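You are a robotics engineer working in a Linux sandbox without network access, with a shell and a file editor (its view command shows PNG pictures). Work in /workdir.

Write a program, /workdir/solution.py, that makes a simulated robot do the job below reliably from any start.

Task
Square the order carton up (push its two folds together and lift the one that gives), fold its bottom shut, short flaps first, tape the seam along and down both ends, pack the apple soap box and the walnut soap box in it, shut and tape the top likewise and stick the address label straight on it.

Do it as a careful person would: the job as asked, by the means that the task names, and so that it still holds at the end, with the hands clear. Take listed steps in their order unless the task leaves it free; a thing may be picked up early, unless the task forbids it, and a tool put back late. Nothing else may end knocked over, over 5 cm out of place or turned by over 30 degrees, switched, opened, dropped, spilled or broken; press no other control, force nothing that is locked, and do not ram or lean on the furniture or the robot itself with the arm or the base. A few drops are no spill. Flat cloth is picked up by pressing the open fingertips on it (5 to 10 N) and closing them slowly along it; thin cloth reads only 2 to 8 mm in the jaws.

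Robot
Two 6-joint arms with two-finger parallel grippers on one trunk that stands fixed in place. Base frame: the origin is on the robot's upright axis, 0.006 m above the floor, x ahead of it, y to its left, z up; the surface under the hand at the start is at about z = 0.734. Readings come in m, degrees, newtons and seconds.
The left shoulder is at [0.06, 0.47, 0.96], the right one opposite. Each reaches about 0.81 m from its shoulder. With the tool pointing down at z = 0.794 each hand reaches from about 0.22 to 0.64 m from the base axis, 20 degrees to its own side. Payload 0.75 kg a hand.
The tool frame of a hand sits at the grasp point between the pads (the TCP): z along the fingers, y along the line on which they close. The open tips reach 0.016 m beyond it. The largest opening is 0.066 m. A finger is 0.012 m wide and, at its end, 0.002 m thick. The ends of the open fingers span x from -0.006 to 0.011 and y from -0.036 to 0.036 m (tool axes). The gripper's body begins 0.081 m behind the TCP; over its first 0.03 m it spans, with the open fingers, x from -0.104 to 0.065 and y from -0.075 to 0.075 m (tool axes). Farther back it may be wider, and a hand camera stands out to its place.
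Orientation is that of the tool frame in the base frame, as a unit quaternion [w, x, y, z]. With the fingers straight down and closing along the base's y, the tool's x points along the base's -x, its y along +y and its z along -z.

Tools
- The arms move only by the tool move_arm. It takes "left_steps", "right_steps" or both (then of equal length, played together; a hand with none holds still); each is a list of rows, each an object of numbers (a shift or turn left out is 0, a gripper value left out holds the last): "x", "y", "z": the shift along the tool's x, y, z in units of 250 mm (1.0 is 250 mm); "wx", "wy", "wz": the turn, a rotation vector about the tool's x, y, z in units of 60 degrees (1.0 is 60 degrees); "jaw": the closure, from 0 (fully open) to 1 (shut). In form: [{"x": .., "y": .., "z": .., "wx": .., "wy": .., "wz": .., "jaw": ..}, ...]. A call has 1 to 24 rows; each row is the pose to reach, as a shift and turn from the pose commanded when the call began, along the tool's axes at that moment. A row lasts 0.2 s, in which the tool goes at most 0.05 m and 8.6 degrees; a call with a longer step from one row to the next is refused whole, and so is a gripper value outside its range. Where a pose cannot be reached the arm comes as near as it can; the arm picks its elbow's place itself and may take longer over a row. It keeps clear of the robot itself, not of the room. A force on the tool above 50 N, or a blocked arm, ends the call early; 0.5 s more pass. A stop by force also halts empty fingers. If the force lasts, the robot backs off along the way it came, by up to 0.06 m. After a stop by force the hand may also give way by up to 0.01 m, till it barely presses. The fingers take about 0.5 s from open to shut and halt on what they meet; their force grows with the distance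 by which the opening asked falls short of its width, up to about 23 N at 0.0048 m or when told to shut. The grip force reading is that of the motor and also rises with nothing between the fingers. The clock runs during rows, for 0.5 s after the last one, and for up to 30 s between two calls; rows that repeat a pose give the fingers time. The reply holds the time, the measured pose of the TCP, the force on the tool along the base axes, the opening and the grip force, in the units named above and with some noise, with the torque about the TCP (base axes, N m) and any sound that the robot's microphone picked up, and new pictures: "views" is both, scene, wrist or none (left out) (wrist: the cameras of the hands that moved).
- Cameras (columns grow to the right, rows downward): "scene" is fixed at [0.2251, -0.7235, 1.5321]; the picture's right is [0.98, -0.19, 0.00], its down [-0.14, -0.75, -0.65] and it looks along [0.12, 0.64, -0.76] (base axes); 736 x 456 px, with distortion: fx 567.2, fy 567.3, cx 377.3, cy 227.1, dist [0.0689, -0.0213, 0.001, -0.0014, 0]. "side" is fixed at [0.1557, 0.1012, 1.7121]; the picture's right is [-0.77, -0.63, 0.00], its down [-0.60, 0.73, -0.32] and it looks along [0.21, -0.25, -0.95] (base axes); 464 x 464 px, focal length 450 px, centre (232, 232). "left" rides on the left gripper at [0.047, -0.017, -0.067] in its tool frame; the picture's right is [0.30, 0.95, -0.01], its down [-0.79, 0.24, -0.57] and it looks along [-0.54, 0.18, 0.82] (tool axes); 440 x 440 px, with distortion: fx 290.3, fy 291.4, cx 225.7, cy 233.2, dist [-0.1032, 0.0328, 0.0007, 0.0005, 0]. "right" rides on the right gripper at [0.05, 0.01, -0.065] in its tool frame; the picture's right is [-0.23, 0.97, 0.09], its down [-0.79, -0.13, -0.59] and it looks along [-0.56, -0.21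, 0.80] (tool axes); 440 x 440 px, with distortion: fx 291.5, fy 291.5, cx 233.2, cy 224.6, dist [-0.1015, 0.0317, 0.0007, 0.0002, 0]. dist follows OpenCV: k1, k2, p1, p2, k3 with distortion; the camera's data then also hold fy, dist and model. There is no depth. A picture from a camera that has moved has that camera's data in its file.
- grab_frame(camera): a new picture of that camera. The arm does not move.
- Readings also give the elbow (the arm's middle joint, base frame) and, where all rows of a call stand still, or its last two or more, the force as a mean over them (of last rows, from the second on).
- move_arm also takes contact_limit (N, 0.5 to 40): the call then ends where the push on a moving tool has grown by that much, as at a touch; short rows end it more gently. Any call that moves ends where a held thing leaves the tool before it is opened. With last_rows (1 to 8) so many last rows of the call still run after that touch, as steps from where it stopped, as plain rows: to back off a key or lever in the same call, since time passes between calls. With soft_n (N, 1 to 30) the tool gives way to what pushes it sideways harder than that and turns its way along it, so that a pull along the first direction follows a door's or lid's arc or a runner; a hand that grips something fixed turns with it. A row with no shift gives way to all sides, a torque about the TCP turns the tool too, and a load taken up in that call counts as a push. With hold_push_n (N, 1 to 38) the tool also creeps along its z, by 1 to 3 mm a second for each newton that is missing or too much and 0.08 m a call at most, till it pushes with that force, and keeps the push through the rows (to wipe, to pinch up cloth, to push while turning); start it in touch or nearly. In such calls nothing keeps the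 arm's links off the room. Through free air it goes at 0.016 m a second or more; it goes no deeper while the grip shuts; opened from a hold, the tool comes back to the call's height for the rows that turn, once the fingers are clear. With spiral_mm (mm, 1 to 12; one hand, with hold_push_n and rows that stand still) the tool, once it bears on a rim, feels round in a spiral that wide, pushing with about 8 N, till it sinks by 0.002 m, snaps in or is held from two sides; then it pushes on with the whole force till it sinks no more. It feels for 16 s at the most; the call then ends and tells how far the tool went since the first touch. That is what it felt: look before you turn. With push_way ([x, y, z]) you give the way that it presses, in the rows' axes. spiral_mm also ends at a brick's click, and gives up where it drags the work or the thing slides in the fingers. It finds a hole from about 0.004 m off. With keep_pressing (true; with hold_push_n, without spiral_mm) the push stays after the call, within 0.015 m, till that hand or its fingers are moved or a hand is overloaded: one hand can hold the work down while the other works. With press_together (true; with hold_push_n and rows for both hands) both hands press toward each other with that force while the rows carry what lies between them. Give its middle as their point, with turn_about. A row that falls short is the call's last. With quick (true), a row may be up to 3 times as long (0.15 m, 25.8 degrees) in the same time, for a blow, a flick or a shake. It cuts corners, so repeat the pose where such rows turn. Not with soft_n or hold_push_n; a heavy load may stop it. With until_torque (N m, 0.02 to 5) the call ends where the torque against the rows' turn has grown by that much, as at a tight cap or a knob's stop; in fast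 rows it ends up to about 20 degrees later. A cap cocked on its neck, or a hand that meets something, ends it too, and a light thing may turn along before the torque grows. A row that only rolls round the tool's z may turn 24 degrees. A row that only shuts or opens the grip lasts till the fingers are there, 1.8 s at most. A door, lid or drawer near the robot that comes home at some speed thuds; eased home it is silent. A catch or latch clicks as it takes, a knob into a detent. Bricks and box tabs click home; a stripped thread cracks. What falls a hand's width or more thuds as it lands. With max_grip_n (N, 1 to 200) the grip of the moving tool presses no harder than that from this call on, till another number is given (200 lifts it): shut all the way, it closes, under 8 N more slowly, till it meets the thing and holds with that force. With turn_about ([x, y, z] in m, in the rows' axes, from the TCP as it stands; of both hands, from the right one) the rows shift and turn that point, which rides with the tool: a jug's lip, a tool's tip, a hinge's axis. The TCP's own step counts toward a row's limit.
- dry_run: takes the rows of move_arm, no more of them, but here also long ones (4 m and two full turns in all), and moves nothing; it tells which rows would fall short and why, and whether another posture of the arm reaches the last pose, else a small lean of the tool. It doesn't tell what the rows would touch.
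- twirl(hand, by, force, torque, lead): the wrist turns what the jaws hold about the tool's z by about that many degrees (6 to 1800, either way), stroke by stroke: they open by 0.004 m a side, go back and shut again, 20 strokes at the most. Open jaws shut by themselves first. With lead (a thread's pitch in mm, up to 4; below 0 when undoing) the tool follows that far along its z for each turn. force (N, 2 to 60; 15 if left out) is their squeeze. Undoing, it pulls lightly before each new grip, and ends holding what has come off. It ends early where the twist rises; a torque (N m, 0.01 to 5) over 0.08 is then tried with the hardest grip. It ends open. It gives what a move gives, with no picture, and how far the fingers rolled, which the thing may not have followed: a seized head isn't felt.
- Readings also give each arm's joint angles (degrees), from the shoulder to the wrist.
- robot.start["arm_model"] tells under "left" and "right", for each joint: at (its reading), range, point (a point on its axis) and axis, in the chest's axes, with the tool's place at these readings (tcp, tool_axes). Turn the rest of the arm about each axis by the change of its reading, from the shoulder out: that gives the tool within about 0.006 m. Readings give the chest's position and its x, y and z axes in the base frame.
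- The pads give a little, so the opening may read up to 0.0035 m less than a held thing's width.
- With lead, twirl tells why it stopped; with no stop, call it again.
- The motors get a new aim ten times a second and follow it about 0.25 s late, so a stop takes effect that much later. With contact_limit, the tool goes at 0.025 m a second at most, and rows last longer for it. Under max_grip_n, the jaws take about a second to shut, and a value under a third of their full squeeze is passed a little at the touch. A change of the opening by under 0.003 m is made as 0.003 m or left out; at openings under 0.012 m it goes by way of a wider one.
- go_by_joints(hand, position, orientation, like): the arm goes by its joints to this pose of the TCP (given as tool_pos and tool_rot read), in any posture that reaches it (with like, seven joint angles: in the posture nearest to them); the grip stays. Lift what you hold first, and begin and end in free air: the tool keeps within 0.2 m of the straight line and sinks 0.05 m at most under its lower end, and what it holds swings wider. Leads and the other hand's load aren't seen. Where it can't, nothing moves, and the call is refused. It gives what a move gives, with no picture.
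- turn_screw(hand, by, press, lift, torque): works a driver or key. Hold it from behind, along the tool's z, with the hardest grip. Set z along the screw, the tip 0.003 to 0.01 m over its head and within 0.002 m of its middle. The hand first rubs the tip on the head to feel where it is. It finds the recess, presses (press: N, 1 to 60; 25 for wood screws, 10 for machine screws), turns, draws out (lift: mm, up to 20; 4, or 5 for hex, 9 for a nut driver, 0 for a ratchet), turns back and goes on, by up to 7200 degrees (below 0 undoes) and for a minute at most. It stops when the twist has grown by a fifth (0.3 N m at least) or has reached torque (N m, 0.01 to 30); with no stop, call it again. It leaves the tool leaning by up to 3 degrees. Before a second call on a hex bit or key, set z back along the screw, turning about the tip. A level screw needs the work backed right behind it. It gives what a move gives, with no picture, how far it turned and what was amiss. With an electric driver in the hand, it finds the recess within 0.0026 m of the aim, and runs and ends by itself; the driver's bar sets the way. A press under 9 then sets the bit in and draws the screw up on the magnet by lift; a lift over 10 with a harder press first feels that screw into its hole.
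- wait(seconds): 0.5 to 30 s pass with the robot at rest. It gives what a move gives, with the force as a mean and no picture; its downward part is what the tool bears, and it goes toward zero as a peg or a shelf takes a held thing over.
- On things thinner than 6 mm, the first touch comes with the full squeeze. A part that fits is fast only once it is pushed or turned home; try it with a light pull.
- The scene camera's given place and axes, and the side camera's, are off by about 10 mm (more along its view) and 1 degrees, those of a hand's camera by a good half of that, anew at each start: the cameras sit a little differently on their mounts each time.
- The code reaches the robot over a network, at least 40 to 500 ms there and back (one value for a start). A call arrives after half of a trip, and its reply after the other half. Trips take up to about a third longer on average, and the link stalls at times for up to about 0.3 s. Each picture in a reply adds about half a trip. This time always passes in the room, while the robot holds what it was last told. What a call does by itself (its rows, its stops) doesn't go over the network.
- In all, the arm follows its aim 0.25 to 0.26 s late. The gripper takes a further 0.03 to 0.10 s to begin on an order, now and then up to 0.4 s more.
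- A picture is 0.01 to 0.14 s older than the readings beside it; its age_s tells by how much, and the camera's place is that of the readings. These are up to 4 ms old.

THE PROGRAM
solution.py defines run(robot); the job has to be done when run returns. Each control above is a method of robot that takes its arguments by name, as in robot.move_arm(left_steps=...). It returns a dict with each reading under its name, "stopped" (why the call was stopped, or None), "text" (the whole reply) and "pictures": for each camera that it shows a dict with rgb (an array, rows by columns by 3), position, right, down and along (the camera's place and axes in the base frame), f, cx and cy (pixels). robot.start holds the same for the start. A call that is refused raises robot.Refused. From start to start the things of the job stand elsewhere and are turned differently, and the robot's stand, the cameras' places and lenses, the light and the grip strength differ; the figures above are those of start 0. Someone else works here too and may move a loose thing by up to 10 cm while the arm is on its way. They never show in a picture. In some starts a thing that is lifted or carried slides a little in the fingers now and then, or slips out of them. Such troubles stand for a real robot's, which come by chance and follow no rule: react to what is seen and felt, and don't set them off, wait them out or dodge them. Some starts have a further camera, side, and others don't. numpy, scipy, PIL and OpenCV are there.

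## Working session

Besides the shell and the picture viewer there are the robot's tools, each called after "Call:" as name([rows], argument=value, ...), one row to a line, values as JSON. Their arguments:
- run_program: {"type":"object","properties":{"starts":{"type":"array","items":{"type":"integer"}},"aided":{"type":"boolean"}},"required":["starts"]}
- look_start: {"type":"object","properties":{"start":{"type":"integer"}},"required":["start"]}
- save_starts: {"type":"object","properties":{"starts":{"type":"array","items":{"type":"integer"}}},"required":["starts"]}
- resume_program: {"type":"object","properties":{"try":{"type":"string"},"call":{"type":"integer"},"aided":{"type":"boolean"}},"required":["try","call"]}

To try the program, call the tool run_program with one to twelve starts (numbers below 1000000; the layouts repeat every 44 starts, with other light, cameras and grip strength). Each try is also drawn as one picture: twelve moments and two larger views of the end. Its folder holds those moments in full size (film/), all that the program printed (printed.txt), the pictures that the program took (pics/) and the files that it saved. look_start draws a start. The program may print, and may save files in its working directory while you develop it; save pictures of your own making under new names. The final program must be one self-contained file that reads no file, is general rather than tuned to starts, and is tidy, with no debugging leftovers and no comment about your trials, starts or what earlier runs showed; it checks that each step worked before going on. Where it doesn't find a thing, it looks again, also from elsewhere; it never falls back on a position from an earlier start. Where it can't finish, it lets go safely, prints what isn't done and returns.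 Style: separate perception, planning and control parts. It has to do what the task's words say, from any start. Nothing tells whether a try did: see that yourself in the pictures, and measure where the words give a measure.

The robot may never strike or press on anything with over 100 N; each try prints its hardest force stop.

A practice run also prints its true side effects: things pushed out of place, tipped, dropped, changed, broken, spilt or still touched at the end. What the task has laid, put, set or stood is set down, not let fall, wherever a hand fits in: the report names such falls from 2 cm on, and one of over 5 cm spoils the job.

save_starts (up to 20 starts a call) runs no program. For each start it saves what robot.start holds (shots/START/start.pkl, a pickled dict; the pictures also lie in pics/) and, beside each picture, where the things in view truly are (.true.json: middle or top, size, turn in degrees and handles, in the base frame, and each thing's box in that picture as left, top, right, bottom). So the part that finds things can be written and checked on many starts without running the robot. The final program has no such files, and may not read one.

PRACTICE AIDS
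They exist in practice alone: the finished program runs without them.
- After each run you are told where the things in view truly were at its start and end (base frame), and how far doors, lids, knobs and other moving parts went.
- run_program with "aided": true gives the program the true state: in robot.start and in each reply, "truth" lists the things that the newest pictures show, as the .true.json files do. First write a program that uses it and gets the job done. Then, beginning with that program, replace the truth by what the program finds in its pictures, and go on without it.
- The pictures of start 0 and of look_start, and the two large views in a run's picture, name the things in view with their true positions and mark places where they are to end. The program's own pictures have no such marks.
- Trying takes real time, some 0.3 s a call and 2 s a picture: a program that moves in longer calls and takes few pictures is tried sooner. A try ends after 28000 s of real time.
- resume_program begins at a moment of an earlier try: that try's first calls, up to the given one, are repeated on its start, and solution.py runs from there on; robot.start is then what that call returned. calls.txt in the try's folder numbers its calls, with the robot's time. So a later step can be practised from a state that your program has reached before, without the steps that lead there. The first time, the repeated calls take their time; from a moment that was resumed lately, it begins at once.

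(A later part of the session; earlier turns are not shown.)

```bash
cd /workdir && cat src/30_vision.py src/40_things.py
```

```text
# ======================================================================================
# Perception: pictures, and fitting the outlines of known things to their edges
# ======================================================================================

DIRECTIONS = 12  # edges are sorted into so many directions


class Outline:
    """Points on the edges of a thing, with the edge's direction and the normals of the two faces that meet there."""

    def __init__(self, points, along, faces):
        self.points = np.asarray(points, float)
        self.along = np.broadcast_to(along, self.points.shape)
        self.faces = np.broadcast_to(faces, (len(self.points), 2, 3))

    @classmethod
    def line(cls, a, b, count, faces=(UP, UP)):
        a, b = np.asarray(a, float), np.asarray(b, float)
        return cls(a + np.outer((np.arange(count) + 0.5) / count, b - a), unit(b - a), faces)

    @classmethod
    def circle(cls, centre, radius, count, start=0, stop=360):
        turns = spin(2, np.radians(start + (stop - start) * (np.arange(count) + 0.5) / count))
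        return cls(centre + radius * turns[..., 0], turns[..., 1], (UP, UP))

    @classmethod
    def polygon(cls, corners, spacing, face=UP):
        corners = np.asarray(corners, float)
        return cls.joined([cls.line(a, b, int(np.linalg.norm(b - a) / spacing + 0.53), (face, face))
                           for a, b in zip(corners, np.roll(corners, -1, 0))])

    @classmethod
    def box(cls, half, spacing):
        lines, E = [], np.eye(3)
        for i, j, k in ((0, 1, 2), (1, 2, 0), (2, 0, 1)):
            for s, t in ((1, 1), (1, -1), (-1, 1), (-1, -1)):
                middle = (s * E[j] + t * E[k]) * half
                lines.append(cls.line(middle - E[i] * half, middle + E[i] * half, int(2 * half[i] / spacing), (s * E[j], t * E[k])))
        return cls.joined(lines)

    @classmethod
    def joined(cls, parts):
        return cls(*(np.concatenate([getattr(p, name) for p in parts]) for name in ("points", "along", "faces")))

    def at(self, T):
        return Outline(apply(T, self.points), self.along @ T[:3, :3].T, self.faces @ T[:3, :3].T)

    def __getitem__(self, which):
        return Outline(self.points[which], self.along[which], self.faces[which])


def hidden(points, eye, solids):
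    """Which points lie behind one of the boxes."""
    R, centre = solids.T[:, :3, :3], solids.T[:, None, :3, 3]
    start, ray = (eye - centre) @ R, (points - eye) @ R + 1e-12
    half = np.maximum(solids.half[:, None] - 0.0004, 1e-4) * np.sign(ray)
    enter, leave = ((-half - start) / ray).max(2), ((half - start) / ray).min(2)
    return ((enter < leave) & (enter < 1) & (leave > 0)).any(0)


class View:
    """An undistorted picture with its camera. T is where the camera truly is, as far as known."""

    def __init__(self, name, picture, joints, gaps):
        self.name, self.joints, self.gaps = name, joints, gaps
        self.focal = np.array([picture["f"], picture.get("fy", picture["f"])], float)
        self.centre = np.array([picture["cx"], picture["cy"]], float)
        R = Rotation.from_matrix(np.column_stack([picture["right"], picture["down"], picture["along"]])).as_matrix()
        self.given = self.T = pose(picture["position"], R)
        rgb = np.ascontiguousarray(picture["rgb"], np.uint8)
        self.size = np.array(rgb.shape[1::-1])
        K = np.array([[self.focal[0], 0, self.centre[0]], [0, self.focal[1], self.centre[1]], [0, 0, 1]])
        source = cv2.initUndistortRectifyMap(K, np.asarray(picture.get("dist", np.zeros(5)), float), None, K,
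                                             rgb.shape[1::-1], cv2.CV_32FC2)[0]
        self.rgb = cv2.remap(rgb, source, None, cv2.INTER_CUBIC, borderMode=cv2.BORDER_REPLICATE)
        self.inside = ndimage.binary_erosion(((source >= 0) & (source <= self.size - 1)).all(2), iterations=3)
        self.clear = self.inside
        self.tone = np.log(cv2.GaussianBlur(self.rgb.astype(np.float32), (0, 0), 0.7) + 30)
        self.slopes = [cv2.Scharr(self.tone, -1, dx, 1 - dx, scale=1 / 32) for dx in (1, 0)]
        self._distances, self._tints = None, {}

    @property
    def eye(self):
        return self.T[:3, 3]

    def pixels(self, seen):
        return self.centre + self.focal * seen[..., :2] / np.maximum(seen[..., 2:], 1e-4)

    def project(self, points):
        return self.pixels((points - self.eye) @ self.T[:3, :3])

    def on_level(self, pixels, z):
        """Where the rays through these pixels meet the level plane at height z."""
        flat = (np.asarray(pixels, float) - self.centre) / self.focal
        rays = flat @ self.T[:3, :2].T + self.T[:3, 2]
        return self.eye + rays * (z - self.eye[2]) / np.minimum(rays[..., 2:], -1e-3)

    def index(self, pixels):
        whole = np.clip(pixels + 0.5, 0, self.size - 1).astype(int)
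        return whole[..., 1], whole[..., 0]

    def cover(self, hulls):
        """Leave out the parts of the picture that these convex bodies (given by their corners) fill."""
        covered = np.zeros(self.inside.shape, np.uint8)
        for corners in (hulls - self.eye) @ self.T[:3, :3]:
            front, behind = corners[corners[:, 2] > 0.01], corners[corners[:, 2] <= 0.01]
            cuts = [a + (b - a) * (a[2] - 0.01) / (a[2] - b[2]) for a in front for b in behind]
            if len(front):
                cv2.fillConvexPoly(covered, cv2.convexHull(self.pixels(np.vstack([front, *cuts])).astype(np.int32)), 1)
        self.clear = self.inside & (covered == 0)

    def sees(self, outline, solids):
        sight = unit(self.eye - outline.points)
        facing = ((outline.faces * sight[:, None]).sum(2) > 0.08).any(1)
        return facing & ~hidden(outline.points, self.eye, solids) & (abs((sight * outline.along).sum(1)) < 0.95)

    def normals(self, outline):
        """Where an outline's points are in the picture, and the directions across it."""
        at = self.project(outline.points)
        return at, unit(self.project(outline.points + 1e-4 * outline.along) - at + 1e-12) @ [[0, 1], [-1, 0]]

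    @property
    def distances(self):
        """For faint and for strong edges of each direction: how far each pixel is from one."""
        if self._distances is None:
            dx, dy = self.slopes
            angle = 0.5 * np.arctan2(2 * cv2.blur((dx * dy).sum(2), (3, 3)), cv2.blur((dx * dx - dy * dy).sum(2), (3, 3)))
            grain = np.median(np.hypot(dx, dy).max(2))
            self._distances = np.empty((2, DIRECTIONS) + angle.shape, np.float16)
            for k, least in enumerate((max(0.018, 2.5 * grain), max(0.05, 5 * grain))):
                edges = cv2.Canny((dx * 4000).astype(np.int16), (dy * 4000).astype(np.int16),
                                  float(3000 * least), float(5000 * least), L2gradient=True) > 0
                for d in range(DIRECTIONS):
                    alike = edges & (abs(np.sin(angle - d * np.pi / DIRECTIONS)) < 0.27)
                    self._distances[k, d] = np.minimum(cv2.distanceTransform((~alike).astype(np.uint8), cv2.DIST_L2, 3), 99)
        return self._distances

    def support(self, at, normals, reach):
        """How well an edge within reach (pixels) bears out each point, from 0 to 1, and whether it is in sight."""
        rows, columns = self.index(at)
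        direction = np.round(np.arctan2(normals[..., 1], normals[..., 0]) * DIRECTIONS / np.pi).astype(int) % DIRECTIONS
        off = self.distances[:, direction, rows, columns].astype(np.float32) / reach
        clear = self.clear[rows, columns]
        return np.maximum(1 - off * off, 0).mean(0) * clear, clear

    def likeness(self, points, tint):
        """How well the colour at each point fits the tint, from 0 to 1, and whether it is in sight.

        A tint gives ranges for log(green / red), log(blue / green) and log(green).
        """
        if tint not in self._tints:
            red, green, blue = np.log(cv2.GaussianBlur(self.rgb.astype(np.float32), (0, 0), 1) + 15).transpose(2, 0, 1)
            beyond = [np.maximum(low - value, value - high) for value, (low, high) in zip((green - red, blue - green, green), tint)]
            self._tints[tint] = np.clip(0.8 - np.max(beyond, 0) / 0.12, 0, 1).astype(np.float16)
        at = self.index(self.project(points))
        return self._tints[tint][at] * self.clear[at], self.clear[at]

    def sample(self, image, at):
        values = cv2.remap(image, np.clip(at, -9, 9999).reshape(len(at), -1, 2).astype(np.float32), None, cv2.INTER_LINEAR)
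        return values.reshape(at.shape[:-1] + image.shape[2:])

    def match(self, at, normals, reach):
        """For each point, the likeliest edge on its normal: where it is, and a weight."""
        offsets = np.arange(-np.ceil(2 * reach) - 1, np.ceil(2 * reach) + 2)
        probe = at[:, None] + offsets[:, None] * normals[:, None]
        aside = normals[:, None, ::-1] * [1.2, -1.2]
        dx, dy = (sum(self.sample(slope, probe + k * aside) for k in (-1, 0, 1)) / 3 for slope in self.slopes)
        nx, ny = normals.T[:, :, None, None]
        across = np.sqrt(((dx * nx + dy * ny) ** 2).mean(2))
        strength = np.maximum(across - 1.5 * np.sqrt(((dx * ny - dy * nx) ** 2).mean(2)), 0)[:, 1:-1]
        before, here, after = across[:, :-2], across[:, 1:-1], across[:, 2:]
        place = offsets[1:-1] + 0.5 * (after - before) / np.maximum(2 * here - before - after, 1e-6)
        weight = (here >= before) * (here > after) * strength ** 2 / (strength ** 2 + 0.03 ** 2)
        best = np.arange(len(at)), (weight * np.exp(-0.5 * (place / reach) ** 2)).argmax(1)
        found = at + np.clip(place[best], -99, 99)[:, None] * normals
        return found, weight[best] * self.clear[self.index(at)] * ~claimed(at, normals, found)


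def claimed(at, normals, found):
    """Which found edges lie clearly nearer to another, parallel line of the outline than to the one that sought them."""
    tangents = normals[:, ::-1] * [1, -1]
    across = abs(found @ normals.T - (at * normals).sum(1))
    along = abs(found @ tangents.T - (at * tangents).sum(1))
    return ((abs(normals @ normals.T) > 0.98) & (along < 7) & (across < np.diag(across)[:, None] - 0.6)).any(1)


def settle(arrange, x, views, reaches, steady=0.25):
    """Fit parameters to the edges in the views, by Gauss-Newton steps with fresh matches and a narrowing search.

    x is scaled so that its prior is a unit normal distribution. arrange(x) gives an outline, the boxes that may hide
    it and the pose of each view's camera. Each camera may besides be turned a little, by about steady degrees.
    """
    turns = np.zeros((len(views), 3))

    def seen(x):
        outline, solids, cameras = arrange(x)
        return outline, solids, np.array(cameras) @ pose(R=Rotation.from_rotvec(np.radians(steady) * turns).as_matrix())

    for reach in reaches:
        outline, solids, cameras = seen(x)
        nudged = [seen(x + nudge) for nudge in 1e-4 * np.eye(len(x))]
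        normal, gradient = np.eye(len(x) + turns.size), np.concatenate([x, turns.ravel()])
        for k, view in enumerate(views):
            view.T = cameras[k]
            shown = np.nonzero(view.sees(outline, solids) & view.clear[view.index(view.project(outline.points))])[0]
            if not len(shown):
                continue
            at, normals = view.normals(outline[shown])
            found, weight = view.match(at, normals, reach)
            local = (outline.points[shown] - view.eye) @ view.T[:3, :3]
            moved = [(o.points[shown] - T[k, :3, 3]) @ T[k, :3, :3] for o, _, T in nudged]
            moved += [local - 1e-4 * np.radians(steady) * np.cross(axis, local) for axis in np.eye(3)]
            J = ((view.pixels(np.array(moved)) - at) * normals).sum(2) / 1e-4
            miss = ((at - found) * normals).sum(1)
            weight = weight / (1 + (miss / (0.8 * reach)) ** 2) ** 2
            columns = np.r_[:len(x), len(x) + 3 * k:len(x) + 3 * k + 3]
            normal[np.ix_(columns, columns)] += (J * weight) @ J.T
            gradient[columns] += J @ (weight * miss)
        step = np.linalg.solve(normal, gradient)
        x, turns = x - step[:len(x)], turns - step[len(x):].reshape(-1, 3)
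    for view, camera in zip(views, arrange(x)[2]):
        view.T = camera
    return x


# ======================================================================================
# Perception: models of the things
# ======================================================================================

class Thing:
    """A thing on the table: x, y and yaw tell where, table how high the table is."""

    local_outline, local_solids, tint = None, None, None

    def __init__(self, x, y, yaw, table):
        self.x, self.y, self.yaw, self.table = x, y, yaw, table

    def changed(self, **values):
        other = copy.copy(self)
        vars(other).update(values)
        return other

    @property
    def place(self):
        return np.array([self.x, self.y, self.table])

    @property
    def T(self):
        return pose(self.place, spin(2, np.radians(self.yaw)))

    def moved(self, by, turn=0.0):
        return self.changed(x=self.x + by[0], y=self.y + by[1], yaw=self.yaw + turn)

    def outline(self):
        return self.local_outline.at(self.T)

    def solids(self):
        return self.local_solids.at(self.T)

    def patches(self):
        """Points at which the thing shows its tint."""
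        solids = self.solids()
        return np.concatenate([Boxes(solids.T, solids.half * part).corners() for part in (0.85, 0.65)]).reshape(-1, 3)


LENGTH, WIDTH, HEIGHT, FLAP, CARD = 0.22, 0.15, 0.101, 0.075, 0.004
HINGES = np.array([HEIGHT / 2, HEIGHT / 2 - CARD] * 2)
WALLS = np.array([LENGTH, WIDTH] * 2)
PANELS = np.array([(w / 2, CARD / 2, h) for w, h in zip(WALLS, HINGES)] + [(w / 2 - 0.003, CARD / 2, FLAP / 2) for w in WALLS] * 2)


class Carton(Thing):
    """The carton, standing. Its own x runs along the seam and its z up.

    Walls 0 to 3 face -y, +x, +y and -x. corner is the angle between walls (90 when square), flap0 to flap3 tell how
    far the upper flaps are folded in, and below how far the lower ones are (0, or 90 when shut).
    """

    tint = (-0.36, -0.08), (-0.62, -0.16), (3.9, 9)
    edges = [Outline.box(half, 0.0105) for half in PANELS]
    local_outline = Outline.joined(edges)
    panel_of = np.repeat(np.arange(12), [len(e.points) for e in edges])
    corner, below, flap0, flap1, flap2, flap3 = 90.0, 0.0, 0.0, 0.0, 0.0, 0.0

    @property
    def flaps(self):
        return np.array([self.flap0, self.flap1, self.flap2, self.flap3])

    @property
    def middle(self):
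        """The frame in the middle of the four walls."""
        return self.T @ pose((HEIGHT / 2 + (CARD / 2 if self.below else FLAP)) * UP)

    def walls(self):
        """Frames in the middle of the walls, with y inward."""
        side, turned = WIDTH / 2 * heading(self.corner), np.radians([0, self.corner, 180, 180 + self.corner])
        return self.middle @ pose([-side, LENGTH / 2 * X, side, -LENGTH / 2 * X], spin(2, turned)) @ pose(-CARD / 2 * Y)

    def hinges(self):
        """Frames in the middle of the upper flaps' creases, with x along them and y inward."""
        return self.walls() @ pose(np.outer(HINGES, UP))

    def solids(self):
        walls = self.walls()
        upper = walls @ pose(np.outer(HINGES, UP), spin(0, -np.radians(self.flaps))) @ pose(FLAP / 2 * UP)
        lower = walls @ pose(np.outer(-HINGES, UP), spin(0, np.radians(self.below))) @ pose(-FLAP / 2 * UP)
        return Boxes(np.concatenate([walls, upper, lower]), PANELS)

    def outline(self):
        """The panels' edges; where one panel runs on flat into the next, the edge faces nowhere."""
        T, local = self.solids().T[self.panel_of], self.local_outline
        R = np.swapaxes(T[:, :3, :3], 1, 2)
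        rim, wall, level = local.faces.sum(1), self.panel_of % 4, self.panel_of // 4
        bend = np.full(len(rim), 90.0)
        bend = np.where(rim[:, 2] == np.choose(level, [1, -1, 9]), abs(self.flaps[wall]), bend)
        bend = np.where(rim[:, 2] == np.choose(level, [-1, 9, 1]), self.below, bend)
        bend = np.where((level == 0) & (rim[:, 0] == (-1) ** wall), self.corner, bend)
        return Outline((local.points[:, None] @ R)[:, 0] + T[:, :3, 3], (local.along[:, None] @ R)[:, 0],
                       local.faces @ R * (bend > 20)[:, None, None])


class LyingCarton(Carton):
    """The carton lying on wall 0, flat or opened up. x and y tell where that wall's middle is, and yaw points to the
    fold that lifts. Its "upper" flaps are the bottom's."""

    corner = 2.0

    @property
    def middle(self):
        return self.T @ pose(CARD * UP, spin(0, np.pi / 2)) @ pose(WIDTH / 2 * heading(self.corner))


class Unexplored(Thing):
    """The space that things may fill, as long as they have not been found."""

    local_solids = Boxes.spanning((0.2, 1, -1, 1, 0, 0.09), (0.6, 1, -0.7, 0.4, 0, 0.29))


class Soap(Thing):
    """A soap box; size is its extent along its own x and y and upward."""

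    tints = {"apple": ((-0.07, 0.35), (-1.0, -0.3), (3.9, 9)), "walnut": ((-0.42, -0.14), (0.17, 0.6), (3.5, 9))}
    size = (0.08, 0.054, 0.03)

    def solids(self):
        return Boxes((self.T @ pose(self.size[2] / 2 * UP))[None], np.array([self.size]) / 2)

    def outline(self):
        box = self.solids()
        return Outline.box(box.half[0], 0.005).at(box.T[0])


class Feeder(Thing):
    """The label feeder; the label sticks out along its -y."""

    tint = (-0.16, 0.12), (-0.12, 0.16), (0, 9)
    top, label_front = 0.0755, -0.083
    local_solids = Boxes.spanning((-0.0595, 0.0595, -0.049, 0.058, 0, 0.073), (-0.038, 0.038, -0.083, -0.049, 0.0735, 0.075))
    local_outline = Outline.joined([Outline.box(local_solids.half[0], 0.007).at(local_solids.T[0]), Outline.polygon(
        [(-0.038, -0.083, 0.0755), (0.038, -0.083, 0.0755), (0.038, 0.031, 0.0755), (-0.038, 0.031, 0.0755)], 0.006)])

    def patches(self):
        """On its grey top and the white label."""
        return apply(self.T, [(x, y, self.top) for x in spread(0.05, 0.025) for y in spread(0.04, 0.02)])


class Leaflet(Thing):
    """The instruction sheet, which leans back along its y."""

    tint = (-0.12, 0.1), (-0.15, 0.12), (4.9, 9)
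    sheet = pose((0, -0.0965, 0), spin(0, np.radians(62.5)))
    local_solids = Boxes.spanning((-0.21, 0.21, 0, 0.297, -0.004, 0)).at(sheet)
    local_outline = Outline.polygon([(-0.21, 0, 0), (0.21, 0, 0), (0.21, 0.297, 0), (-0.21, 0.297, 0)], 0.012).at(sheet)


class Gun(Thing):
    """The tape gun, lying on its side plate. Its x runs from the handle's end to the roller."""

    tint = (-3, -0.88), (-0.9, 0.3), (0, 9)
    roller = np.array([0.141, -0.05, 0.031])
    local_solids = Boxes.spanning((-0.152, -0.012, -0.0265, -0.0085, 0.013, 0.046), (0.11, 0.152, -0.06, -0.022, 0, 0.053))
    for corner in (0, 60, 120):
        local_solids += Boxes.spanning((-0.047, 0.047, -0.027, 0.027, 0, 0.054)).at(pose((0.038, 0.0075, 0), rotation(UP, corner)))
    local_outline = Outline.joined([Outline.circle((0.038, 0.0075, 0.055), 0.0545, 44), Outline.circle((0.038, 0.0075, 0.055), 0.0375, 30),
                                    Outline.circle((0.141, -0.05, 0.056), 0.0125, 10),
                                    Outline.box(local_solids.half[0], 0.007).at(local_solids.T[0])])

    def patches(self):
        """On the red handle and the red hub."""
        return Outline.joined([Outline.line((-0.145, -0.0175, 0.035), (-0.05, -0.0175, 0.035), 8),
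                               Outline.circle((0.038, 0.0075, 0.055), 0.022, 8)]).at(self.T).points
```

```bash
cd /workdir && cat src/50_perception.py src/60_planning.py src/65_skills.py
```

```text
# ======================================================================================
# Perception: finding things, and calibrating arms and cameras on them
# ======================================================================================

CHANCE = 0.35  # the support that an outline gets from edges that have nothing to do with it


def spread(half, step):
    count = int(half / step + 0.5)
    return np.arange(-count, count + 1) * step


def agreement(thing, views, reach=2.0, part=slice(None)):
    """How well the views bear the thing's outline out (0 to 1), and how many of its points are in sight."""
    outline, solids, support, count = thing.outline()[part], thing.solids(), 0.0, 0
    for view in views:
        borne, clear = view.support(*view.normals(outline[view.sees(outline, solids)]), reach)
        support, count = support + borne.sum(), count + clear.sum()
    return support / max(count, 1), count


def evidence(thing, views, reach=2.0, part=slice(None)):
    share, count = agreement(thing, views, reach, part)
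    return (share - 0.2) * count


def resemblance(thing, views):
    """How much of the thing shows its tint in the views, from 0 to 1."""
    alike, clear = np.sum([view.likeness(thing.patches(), thing.tint) for view in views], (0, 2))
    return alike / max(clear, 1)


def scan(variants, views, half, step, keep=4):
    """Slide each variant of a thing over the table, half (x, y) to either side; gives the best distinct finds."""
    everywhere = np.stack(np.meshgrid(spread(half[0], step), spread(half[1], step), [0.0]), -1).reshape(-1, 1, 3)
    finds = []
    for thing in variants:
        outline, solids, patches = thing.outline(), thing.solids(), thing.patches()
        colour = 0
        for view in views:
            alike, clear = view.likeness(patches[::len(patches) // 40 + 1] + everywhere, thing.tint)
            colour = colour + (alike - CHANCE * clear).mean(1)
        likely = np.argsort(-colour)[:400]
        shifts, score = everywhere[likely], 0.6 * colour[likely]
        for view in views:
            shown = outline[view.sees(outline, solids)]
            shown = shown[::len(shown.points) // 130 + 1]
            points = (shown.points + shifts).astype(np.float32)
            at = view.project(points)
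            normals = (view.project(points + 1e-3 * shown.along) - at)[..., ::-1] * [-1, 1]
            support, clear = view.support(at, normals, 1.5 + step * view.focal[0] / np.linalg.norm(view.eye - thing.place))
            score += (support - CHANCE * clear).sum(1) / max(len(shown.points), 1)
        for _ in range(keep):
            shift = shifts[score.argmax(), 0]
            finds.append((score.max(), thing.moved(shift)))
            score[np.linalg.norm(shifts[:, 0] - shift, axis=1) < 1.5 * step] = -9
    best = []
    for _, thing in sorted(finds, key=lambda find: -find[0]):
        if len(best) < keep and all(apart(thing, other) > 1.3 * step for other in best):
            best.append(thing)
    return best


def apart(thing, other):
    """How far two states of a thing are from each other, at the most."""
    return np.linalg.norm(thing.solids().corners() - other.solids().corners(), axis=-1).max()


def refine(thing, views, reaches=(5, 3, 2, 1.3, 1), **doubts):
    """Fit the thing's place, and further values that are named with their doubt, to the views."""
    doubts = {"x": 0.01, "y": 0.01, "yaw": 5, **doubts}
    cameras = [view.T for view in views]

    def moved(x):
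        return thing.changed(**{name: getattr(thing, name) + doubt * step for (name, doubt), step in zip(doubts.items(), x)})

    return moved(settle(lambda x: (moved(x).outline(), moved(x).solids(), cameras), np.zeros(len(doubts)), views, reaches))


def locate(variants, views, half, step, keep=4, **doubts):
    return max((refine(thing, views, **doubts) for thing in scan(variants, views, half, step, keep)),
               key=lambda thing: evidence(thing, views) * (0.2 + resemblance(thing, views)))


def turned(thing, half, step):
    return [thing.changed(yaw=thing.yaw + by) for by in spread(half, step)]


def follow(thing, views, wide):
    """Find a thing again close to where it is expected, or in a wide area round that."""
    half, step, turns = (0.14, 0.009, (42, 6)) if wide else (0.02, 0.005, (6, 3))
    if isinstance(thing, Soap) and wide:
        turns = 84, 12
    if not isinstance(thing, Carton) or thing.corner < 5:
        return locate(turned(thing, *turns), views, (half, half), step, 3)
    corners = np.clip(thing.corner + spread(36 if wide else 12, 6), 2, 135)
    variants = [variant.changed(corner=corner) for variant in turned(thing, *turns) for corner in corners]
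    return locate(variants, views, (half, half), step, 3, corner=5, **{f"flap{k}": 4 for k in range(4)})


def convincing(thing, views):
    share, count = agreement(thing, views)
    return share > 0.47 and count > 35 and resemblance(thing, views) > 0.3


def table_edge(things, views):
    """The table's near edge, as a frame whose x points onto the table: the line at which the table's colour begins."""
    solids, table = sum((thing.solids() for thing in things), Boxes()).grown(0.006), things[0].table
    xs, ys, best = np.arange(0.12, 0.45, 0.005), np.arange(-0.55, 0.38, 0.015), (-1, None)
    points = np.stack(np.meshgrid(xs, ys, [table]), -1).reshape(-1, 3)
    seen, alike = 0, 0
    for view in views:
        at = view.index(view.project(points))
        shown, hue = view.clear[at] & ~hidden(points, view.eye, solids), view.tone[at] @ [1, -1, 0]
        usual = hue[shown & (points[:, 0] > 0.36)]
        if len(usual) > 50:
            seen, alike = seen + shown, alike + shown * (hue > 0.6 * np.median(usual))
    wood = ((alike > 0.7 * seen) | hidden(points, points.mean(0) + 9 * UP, solids)).reshape(len(ys), len(xs))
    for turn in spread(12, 1):
        profile = np.mean([np.interp(xs - y * sin(turn), xs, row) for y, row in zip(ys, wood)], 0)
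        rise = ndimage.gaussian_filter1d(profile, 2, order=1)
        if rise.max() > best[0]:
            best = rise.max(), pose((xs[rise.argmax()], 0, table), rotation(UP, turn))
    return best[1]


class Calibration:
    """What the readings get wrong: each arm's base and joint zeros, and how each camera sits."""

    ARM = np.r_[[0.006] * 3, [0.008] * 3, np.radians([1.2, 1, 1, 4, 2.5, 4])]
    HAND_CAMERA = np.r_[0.004, 0.004, 0.007, [0.008] * 3]
    FIXED_CAMERA = np.r_[0.008, 0.008, 0.015, [0.015] * 3]

    def __init__(self, cameras):
        self.cameras = list(cameras)
        self.arms = {hand: Arm(hand) for hand in HANDS}
        self.adopt(np.zeros(24 + 6 * len(self.cameras)))

    def adopt(self, x):
        self.x = x
        for arm, errors in zip(self.arms.values(), x[:24].reshape(2, 12) * self.ARM):
            arm.base, arm.offsets = pose(arm.shoulder) @ untwist(errors[:6]), errors[6:]
        doubts = [self.HAND_CAMERA if name in HANDS else self.FIXED_CAMERA for name in self.cameras]
        self.mounts = dict(zip(self.cameras, untwist(x[24:].reshape(-1, 6) * doubts)))

    def true_poses(self, views):
        poses = np.array([view.given @ self.mounts[view.name] for view in views])
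        for hand, arm in self.arms.items():
            own = [k for k, view in enumerate(views) if view.name == hand]
            if own:
                q = np.array([views[k].joints[hand] for k in own])
                poses[own] = arm.forward(q) @ inverse(Arm(hand).forward(q)) @ poses[own]
        return poses

    def prepare(self, view, margin=0.008, also=Boxes()):
        """Put a view's camera where it truly is, and leave the robot out of its picture."""
        view.T = self.true_poses([view])[0]
        hulls = [STAND.grown(0.004).corners(), also.corners()]
        for hand, arm in self.arms.items():
            q, gap = view.joints[hand], view.gaps[hand]
            own = hand == view.name
            hulls.append(apply(arm.forward(q), finger_wedges(gap)) if own else arm.boxes(q, gap).grown(margin).corners())
        view.cover(np.concatenate(hulls))
        return view

    def improve(self, things, views, reaches, steady=0.15):
        """Fit the errors, the table's height and the places of the things to the views, all together."""
        count = len(self.x)

        def moved(x):
            steps = x[count + 1:].reshape(-1, 3) * (0.03, 0.03, 5)
            return [thing.changed(x=thing.x + dx, y=thing.y + dy, yaw=thing.yaw + turn, table=things[0].table + 0.03 * x[count])
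                    for thing, (dx, dy, turn) in zip(things, steps)]

        def arrange(x):
            self.adopt(x[:count])
            now = moved(x)
            return Outline.joined([thing.outline() for thing in now]), sum((thing.solids() for thing in now), Boxes()), self.true_poses(views)

        return moved(settle(arrange, np.r_[self.x, np.zeros(1 + 3 * len(things))], views, reaches, steady))

    def rough(self, carton, views):
        """A first calibration, from fitting each view's camera to the flat carton on its own."""
        poses = [pose_over(carton, view) for view in views]
        weights = np.array([np.clip(evidence(carton, [view]) / 30, 0, 1) for view in views])
        marks = carton.outline().points[::40]

        def sights(cameras):
            return (marks - cameras[:, None, :3, 3]) @ cameras[:, :3, :3]

        wanted = sights(np.array(poses))

        def misfit(x):
            self.adopt(x[4:])
            cameras = pose(x[:3] * 0.02) @ about(carton.place, UP, x[3] * 2) @ self.true_poses(views)
            off = (sights(cameras) - wanted).reshape(len(views), -1) / (0.004 * np.sqrt(len(marks)))
            size = (off * off).sum(1, keepdims=True) + 1e-9
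            return np.r_[x, (2 * weights[:, None] * off * np.sqrt(6 * np.log1p(size / 6) / size)).ravel()]

        x = least_squares(misfit, np.zeros(4 + len(self.x))).x
        self.adopt(x[4:])
        place = carton.place - x[:3] * 0.02
        return carton.changed(x=place[0], y=place[1], table=place[2], yaw=carton.yaw - x[3] * 2)


def pose_over(thing, view):
    """Find a camera's pose from a thing in its picture, though its reading may be off by ten degrees."""
    outline, solids = thing.outline(), thing.solids()
    shown = outline[view.sees(outline, solids)][::3]
    span = 11 if view.name in HANDS else 2
    turns = np.stack(np.meshgrid(spread(span, 1), spread(span, 1), spread(span, 2.5)), -1).reshape(-1, 3)
    turns = Rotation.from_rotvec(np.radians(turns)).as_matrix()
    support, clear = view.support(view.pixels((shown.points - view.eye) @ view.T[:3, :3] @ turns), view.normals(shown)[1], 7)
    start = view.T @ pose(R=turns[(support - CHANCE * clear).sum(1).argmax()])
    settle(lambda x: (outline, solids, [start @ untwist(x * np.repeat([0.006, 0.03], 3))]), np.zeros(6), [view], (6, 4, 3, 2, 1.3, 1))
    return view.T


# ======================================================================================
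# Planning: motions, the choice among them, and ways through free air
# ======================================================================================

JOINT_COST = np.array([1.0, 1.0, 1.0, 0.6, 0.7, 0.6])
ROOM_WALLS = Boxes.spanning((0.82, 1, -1.2, 1, 0.5, 2), (-0.5, 1, 0.6, 0.8, 0.5, 2))


def headroom(q):
    """How many degrees the joints are from their limits and the arm from full stretch."""
    room = np.minimum((q - LIMITS[:, 0]).min(-1), (LIMITS[:, 1] - q).min(-1))
    return np.nan_to_num(np.minimum(np.degrees(room), np.degrees(q[..., 2]) - 24), nan=-99)


class Motion:
    """What one hand or both are to do, as a series of keys in one or more phases.

    A key holds, for each hand, its pose T, its opening and the force with which it pushes; the pace at which the key
    is approached (step and turn for a row, least number of rows); and work, the thing that is handled, as boxes.
    """

    def __init__(self, hands, T, gap, work=Boxes(), force=0.0, cost=0.0):
        self.hands = (hands,) if isinstance(hands, str) else tuple(hands)
        self.keys, self.phase, self.cost = [], 0, cost
        self.q = self.choice = None
        self.to(T, gap, force, work)

    def to(self, T=None, gap=None, force=None, work=None, step=0.02, turn=6, rows=1, carry=False):
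        """Go on to a further key; what is left out stays as it was. With carry, the work moves with the first hand."""
        count, last = len(self.hands), self.keys[-1] if self.keys else None
        T = last.T if T is None else np.reshape(T, (count, 4, 4))
        gap = last.gap if gap is None else np.broadcast_to(gap, count)
        force = last.force if force is None else np.broadcast_to(force, (count, 3))
        work = last.work if work is None else work
        way = steps(last.T, T, 0.04, 20) if last else [T]
        for part, poses in zip(np.arange(1, len(way) + 1) / len(way), way):
            self.keys.append(SimpleNamespace(
                T=poses, gap=gap, force=force if part == 1 else last.force + part * (force - last.force), phase=self.phase,
                work=work.at(poses[0] @ inverse(last.T[0])) if carry else work, step=step, turn=turn, rows=rows))
        return self

    def by(self, shift, **how):
        return self.to(shifted(self.keys[-1].T, shift), **how)

    def then(self):
        """Begin the next phase."""
        self.phase += 1
        return self

    def series(self, name):
        return np.array([getattr(key, name) for key in self.keys])

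    def work(self):
        return Boxes(np.array([key.work.T for key in self.keys]), self.keys[0].work.half)


def alternatives(make, *things, **choices):
    """The motions that make gives for these things, for every combination of the choices."""
    for values in product(*choices.values()):
        choice = dict(zip(choices, values))
        motion = make(*things, **choice)
        if motion:
            motion.choice = choice
            yield motion


class Planner:
    """Chooses among motions, and finds ways to them, that keep the arms clear of the room, the things and each other."""

    def __init__(self, arms, things):
        self.arms, self.things = arms, things
        self.random = np.random.default_rng(0)
        self.table_edge = None

    def on_table(self, points):
        """How far all the points lie inside the table's edge."""
        return apply(inverse(self.table_edge), points)[..., 0].min()

    def furniture(self, without=()):
        return sum((thing.solids() for name, thing in self.things.items() if name not in without), STAND + ROOM_WALLS)

    def obstacles(self, moving, without=()):
        table = Boxes.spanning((0, 1, -1.2, 1, 0.5, self.things["carton"].table))
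        return sum((self.arms.boxes(hand) for hand in HANDS if hand not in moving), self.furniture(without) + table)

    def postures(self, motion):
        """Choose how each wrist is bent. Gives the cost of that, which is infinite where the arm can't follow."""
        T, total = motion.series("T"), 0.0
        motion.q = []
        for k, hand in enumerate(motion.hands):
            both = [self.arms.models[hand].backward(T[:, k], flipped) for flipped in (False, True)]
            costs = [np.inf, np.inf]
            for flipped, q in enumerate(both):
                room, jump = headroom(q).min(), abs(np.diff(q, axis=0)).max(initial=0)
                if room > 3 and jump < 0.9:
                    travel = np.linalg.norm((q[0] - self.arms.goal[hand]) * JOINT_COST)
                    costs[flipped] = 0.05 * max(15 - room, 0) + max(jump - 0.5, 0) + 0.15 * travel
            flipped = int(costs[1] < costs[0])
            motion.q.append(both[flipped])
            total += min(costs)
        return total

    def tightness(self, motion, obstacles, furniture, margin):
        """The cost of the narrow places on a motion, which is infinite where it would hit something."""
        gaps, count = motion.series("gap"), len(motion.hands)
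        whole, bodies = ([self.arms.models[hand].boxes(motion.q[k], gaps[:, k], tips, Boxes() if len(motion.keys[0].work.half) else self.arms.load[hand])
                          for k, hand in enumerate(motion.hands)] for tips in (True, False))
        work = motion.work()
        room = min(min(bodies[k].clearance(obstacles).min(), whole[k].clearance(furniture).min()) for k in range(count))
        if count == 2 and room > margin:
            room = min(room, whole[0].clearance(whole[1]).min() - 0.005)
        if room < margin:
            return np.inf
        near = min(body.clearance(work, 0.02).min() for body in bodies)
        swept = work.clearance(furniture, 0.03)
        if near < 0 or swept.min() < min(0.008, swept[0] - 0.002):
            return np.inf
        return 40 * max(margin + 0.025 - room, 0) + 60 * max(0.012 - near, 0) + 40 * (0.03 - swept.min())

    def feasible(self, motions, without=(), margin=0.005, only_better=False):
        """The motions that can be done, with their costs completed; the things named don't count as obstacles."""
        obstacles = {hands: self.obstacles(hands, without) for hands in (HANDS[:1], HANDS[1:], HANDS)}
        furniture, best = self.furniture(without), np.inf
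        for motion in sorted(motions, key=lambda motion: motion.cost):
            if motion.cost < best:
                motion.cost += self.postures(motion)
            if motion.cost < best:
                motion.cost += self.tightness(motion, obstacles[motion.hands], furniture, margin)
            if motion.cost < best:
                best = motion.cost if only_better else best
                yield motion

    def best(self, motions, without=(), margin=0.005):
        return min(self.feasible(motions, without, margin, only_better=True), key=lambda motion: motion.cost, default=None)

    def choose(self, purpose, motions, without=(), margin=0.005):
        motion = self.best(motions, without, margin)
        if not motion:
            raise Trouble("no way to " + purpose)
        return motion

    def swept(self, motion):
        """The space that arms and work take up, key by key."""
        gaps = motion.series("gap").T
        return sum((self.arms.models[hand].boxes(q, gap) for hand, q, gap in zip(motion.hands, motion.q, gaps)), motion.work())

    def route(self, hand, goal, gap, margin=0.035):
        """A path in joint space: straight if that is free, else over a lazily checked random road map."""
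        start, obstacles = self.arms.goal[hand], self.obstacles([hand])
        ends = np.array([start, goal])

        def room(q):
            return self.arms.models[hand].boxes(q, gap, load=self.arms.load[hand]).clearance(obstacles)

        def free(q):
            away = np.linalg.norm((q[:, None] - ends) * JOINT_COST, axis=2)
            return room(q) >= np.minimum(margin, (room_at_ends - 0.003 + 0.03 * away).min(1))

        def line(a, b):
            return np.linspace(a, b, int(np.degrees(np.linalg.norm(b - a)) / 3) + 2)

        room_at_ends = room(ends)
        if free(line(start, goal)).all():
            return line(start, goal)
        for count, scatter in ((150, 1), (400, 1.8)):
            along = np.clip(self.random.uniform(-0.5, 1.5, (count, 1)) + self.random.normal(0, 0.2, (count, 6)), 0, 1)
            aside = self.random.normal([0, -0.4, -0.1, 0, 0, 0], scatter * np.array([0.4, 0.2, 0.25, 0.3, 0.4, 0.2]), (count, 6))
            nodes = start + (goal - start) * along + self.random.uniform(0, 1, (count, 1)) * aside
            nodes = np.vstack([ends, nodes[(headroom(nodes) > 4) & free(nodes)]])
            cost, checked = np.linalg.norm((nodes[:, None] - nodes) * JOINT_COST, axis=2) + 0.05, set()
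            for _ in range(300):
                onward, way = shortest_path(cost, "D", indices=1, return_predecessors=True)[1], [0]
                if onward[0] < 0:
                    break
                while way[-1] != 1:
                    way.append(onward[way[-1]])
                legs = list(zip(way, way[1:]))
                for i, j in legs:
                    if (i, j) not in checked and not free(line(nodes[i], nodes[j])).all():
                        cost[i, j] = cost[j, i] = np.inf
                        break
                    checked.add((i, j))
                else:
                    return np.vstack([start] + [line(nodes[i], nodes[j])[1:] for i, j in legs])
        raise Trouble(f"no free way for the {hand} arm")

    def viewpoints(self, hand, mount, target, distances, slant=0.5, count=150):
        """Poses from which the hand's camera looks at the target, past its fingers."""
        for _ in range(count):
            sight = unit(self.random.normal(0, slant, 3) * [1, 1, 0] - UP)
            camera = pose(target - sight * self.random.uniform(*distances), axes(sight, heading(self.random.uniform(0, 360))))
            yield Motion(hand, camera @ pose(R=spin(0, -0.15)) @ inverse(mount), self.arms.gap[hand])


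# ======================================================================================
# Planning: the motions of the job
# ======================================================================================

def tool_at(point, R, aside=0.0):
    """The tool's pose when the point lies at its fingertips, so far aside along its y."""
    return pose(point - R @ [0, aside, TIP], R)


def leaning(toward, degrees):
    """The direction of fingers that point down while the hand leans this way."""
    return -UP * cos(degrees) - toward * sin(degrees)


def toward_shoulder(hand, point):
    return level(Arm(hand).shoulder - point)


def backed(T, distance):
    return T @ pose(-distance * UP)


def soap_grasp(soap, hand, side, lean, tilt):
    """Across the soap's width; the hand leans toward its shoulder, along the soap and a little across it."""
    along, across = (axis * np.sign(axis @ toward_shoulder(hand, soap.place)) for axis in soap.T[:3, :2].T)
    return pose(soap.place + 0.021 * UP, axes(leaning(along, lean) - across * sin(tilt), side * across))


def moving_soap(soap, hand, side, lean, tilt, goal, height):
    """Phases: down to the soap; over to the goal; up again."""
    grasp = soap_grasp(soap, hand, side, lean, tilt)
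    there = goal.T @ inverse(soap.T) @ grasp
    motion = Motion(hand, shifted(grasp, 0.06 * UP), OPEN, soap.solids(), cost=goal.cost + 0.005 * lean + 0.04 * tilt + 5 * height)
    motion.to(grasp, step=0.012).then().by(height * UP, gap=0, step=0.012, carry=True)
    motion.to(shifted(there, height * UP), carry=True).to(there, step=0.008, carry=True)
    return motion.then().by(0.06 * UP, gap=OPEN)


def dragging(carton, hand, lean, roll, goal):
    """Phases: fingertips down on the flat carton; along with it to the goal; up again."""
    spot = carton.place + (0.1 if hand == "right" else 0.0) * heading(carton.yaw) + 0.012 * UP
    out = rotation(UP, roll) @ toward_shoulder(hand, spot)
    touch = tool_at(spot, axes(leaning(out, lean * cos(roll)), np.cross(out, UP)))
    way = goal.place - carton.place
    motion = Motion(hand, shifted(touch, 0.06 * UP), OPEN, carton.solids(), cost=0.01 * lean)
    motion.to(touch, step=0.012).to(force=-8 * UP, rows=3).then()
    motion.to(force=4 * unit(way) - 8 * UP).by(way, step=0.007, carry=True).then()
    return motion.to(force=0, rows=2).by(0.06 * UP)


DRAGGING_CHOICES = dict(hand=HANDS, lean=(0, 20, 35), roll=(0, 60, -60))
SQUARING_LEAN = 20  # of the right hand, so that its outer pad gets under the fold and its inner finger clears it
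SQUARING_PUSH = np.array([(2, 8, 1), (12, 7, 2), (30, 5, 2), (60, 4, 0), (90, 3, -3), (105, 2, -7), (135, 0, -9)]).T  # corner, in, up


def squaring(carton, along, shift, lean, swing, roll, side, until):
    """The left fingertips stop the one fold while a pad of the right hand pushes the other toward it and lifts it.

    Phases: down beside the folds; push and lift a little; on past upright, where the left hand gives way and the right
    presses the walls over, so that they spring back to about square; off. On the way the carton shifts to the right.
    """
    u, v = carton.T[:3, :2].T
    out = rotation(UP, swing) @ -u
    R = axes(leaning(u, SQUARING_LEAN), side * u)

    def key(corner, clear=0.0, above=0.0):
        now = carton.moved(u * (np.interp(corner, (65, 90), (0, shift)) - 0.005 * (not clear))).changed(corner=corner)
        foot = now.place + along * v + above * UP
        fold = foot + (LENGTH / 2 + WIDTH * cos(corner) + CARD * sin(corner)) * u + (CARD + WIDTH * sin(corner) - CARD * cos(corner)) * UP
        under = np.interp(corner, (40, 80), (0.003, OPEN * sin(SQUARING_LEAN) - CARD * (1 + cos(corner))))
        slope = cos(max(corner, 90 - SQUARING_LEAN)) / sin(max(corner, 90 - SQUARING_LEAN))
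        right = tool_at(fold - under * (UP + slope * u) + clear * u, R, side * OPEN / 2)
        held = min(corner, until)
        height = np.interp(held, (55, 80, 105), (0, 0.025, 0.045))
        stop = foot + (height * cos(held) / sin(held) - LENGTH / 2 - 0.0065 - clear / 2) * u + (height + 0.002) * UP
        left = tool_at(stop, axes(leaning(out, max(lean, held - 42)), roll * np.cross(out, UP)))
        push, lift = (np.interp(corner, SQUARING_PUSH[0], row) * (not clear) for row in SQUARING_PUSH[1:])
        forces = [push * u - UP * np.interp(corner, (40, 55), (5, 0)) * (not clear), lift * UP - push * u]
        if corner > until:
            left, forces[0] = shifted(backed(left, 0.05), 0.13 * UP * (corner > until + 1)), np.zeros(3)
        return dict(T=[left, right], force=forces, work=now.solids())

    motion = Motion(HANDS, gap=(0.05 if swing == 0 else 0, OPEN), **key(2, 0.012, 0.05),
                    cost=10 * abs(along) + 8 * shift + 0.006 * lean + 0.015 * abs(swing) + 0.05 * (105 - until))
    motion.to(**key(2, 0.012), step=0.01).then().to(**key(2), rows=6).to(rows=2)
    for corner in (5, 10, 20, 30):
        motion.to(**key(corner), step=0.005)
    motion.then()
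    for corner in (*np.linspace(40, until, 7), until + 0.5, until + 1.5, 120, 137):
        motion.to(**key(corner), step=0.02 if until < corner < 120 else 0.008)
    motion.then()
    for corner in (120, 100, 85):
        motion.to(**dict(key(corner), T=[motion.keys[-1].T[0], key(corner)["T"][1]], force=[0 * UP, -5 * UP * (corner > 90)]), step=0.012)
    return motion.by([0 * u, 0.02 * u + 0.008 * UP], step=0.008).by([0 * u, 0.02 * u + 0.06 * UP])


SQUARING_CHOICES = dict(along=(0, -0.03, 0.03), shift=(0, 0.04, 0.08), lean=(15, 40), swing=(0, 25), roll=(1, -1), side=(-1,), until=(105, 95))


def squaring_plan(planner, carton):
    """Where to square the carton up, if the soap boxes are out of the way, and the motions that this takes."""
    loose = ("carton", *Soap.tints)
    needs = Boxes.spanning((-0.2, -0.11, -0.08, 0.03, 0, 0.1), (0.26, 0.35, -0.04, 0.04, 0, 0.15), (-0.13, 0.26, -0.13, 0.13, 0, 0.15))
    goals = [carton.moved(by) for by in product(spread(0.15, 0.025), repeat=2) if np.hypot(*by) > 0.02]
    T, furniture = np.array([goal.T for goal in goals]), planner.furniture(loose)
    costs = sum(weight * (0.02 - needs[k:k + 1].at(T).clearance(furniture, 0.02)) for k, weight in enumerate((15, 40, 60)))
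    costs += 25 * np.maximum(np.linalg.norm((T @ [-LENGTH / 2, 0, 0, 1])[:, :2] - Arm("left").shoulder[:2], axis=1) - 0.6, 0)
    costs += [3 * apart(goal, carton) + 200 * max(0.07 - planner.on_table(goal.walls()[:, :3, 3]), 0) for goal in goals]
    plans = []
    for goal in [carton] + [goals[k] for k in np.argsort(costs)[:10]]:
        motions = [] if goal is carton else [planner.best(alternatives(dragging, carton, goal=[goal], **DRAGGING_CHOICES), loose)]
        if all(motions):
            motions.append(planner.best(alternatives(squaring, goal, **SQUARING_CHOICES), loose))
        if all(motions):
            plans.append((motions[-1].cost + 0.8 * len(motions), goal, motions))
            if len(plans) == 3 or motions[-1].cost < 3.2:
                break
    if not plans:
        raise Trouble("no room to square the carton up")
    return min(plans, key=lambda plan: plan[0])[1:]


def free_places(planner, name, zones, spots, count=6):
    """The nearest of the spots where a soap box is clear of the zones and the other things."""
    soap, furniture, places = planner.things[name], planner.furniture([name]), []
    for (x, y), turn in product(spots, (0, 45, -45, 90, -90)):
        goal = soap.changed(x=x, y=y, yaw=soap.yaw + turn)
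        room = min(goal.solids().clearance(zone, 0.07).min() for zone in (furniture, *zones))
        if room > 0.03 and planner.on_table(goal.solids().corners()) > 0.012:
            places.append(goal.changed(cost=2 * np.linalg.norm(goal.place - soap.place) + abs(turn) / 300 + 15 * (0.07 - room)))
    return sorted(places, key=lambda place: place.cost)[:count]
```

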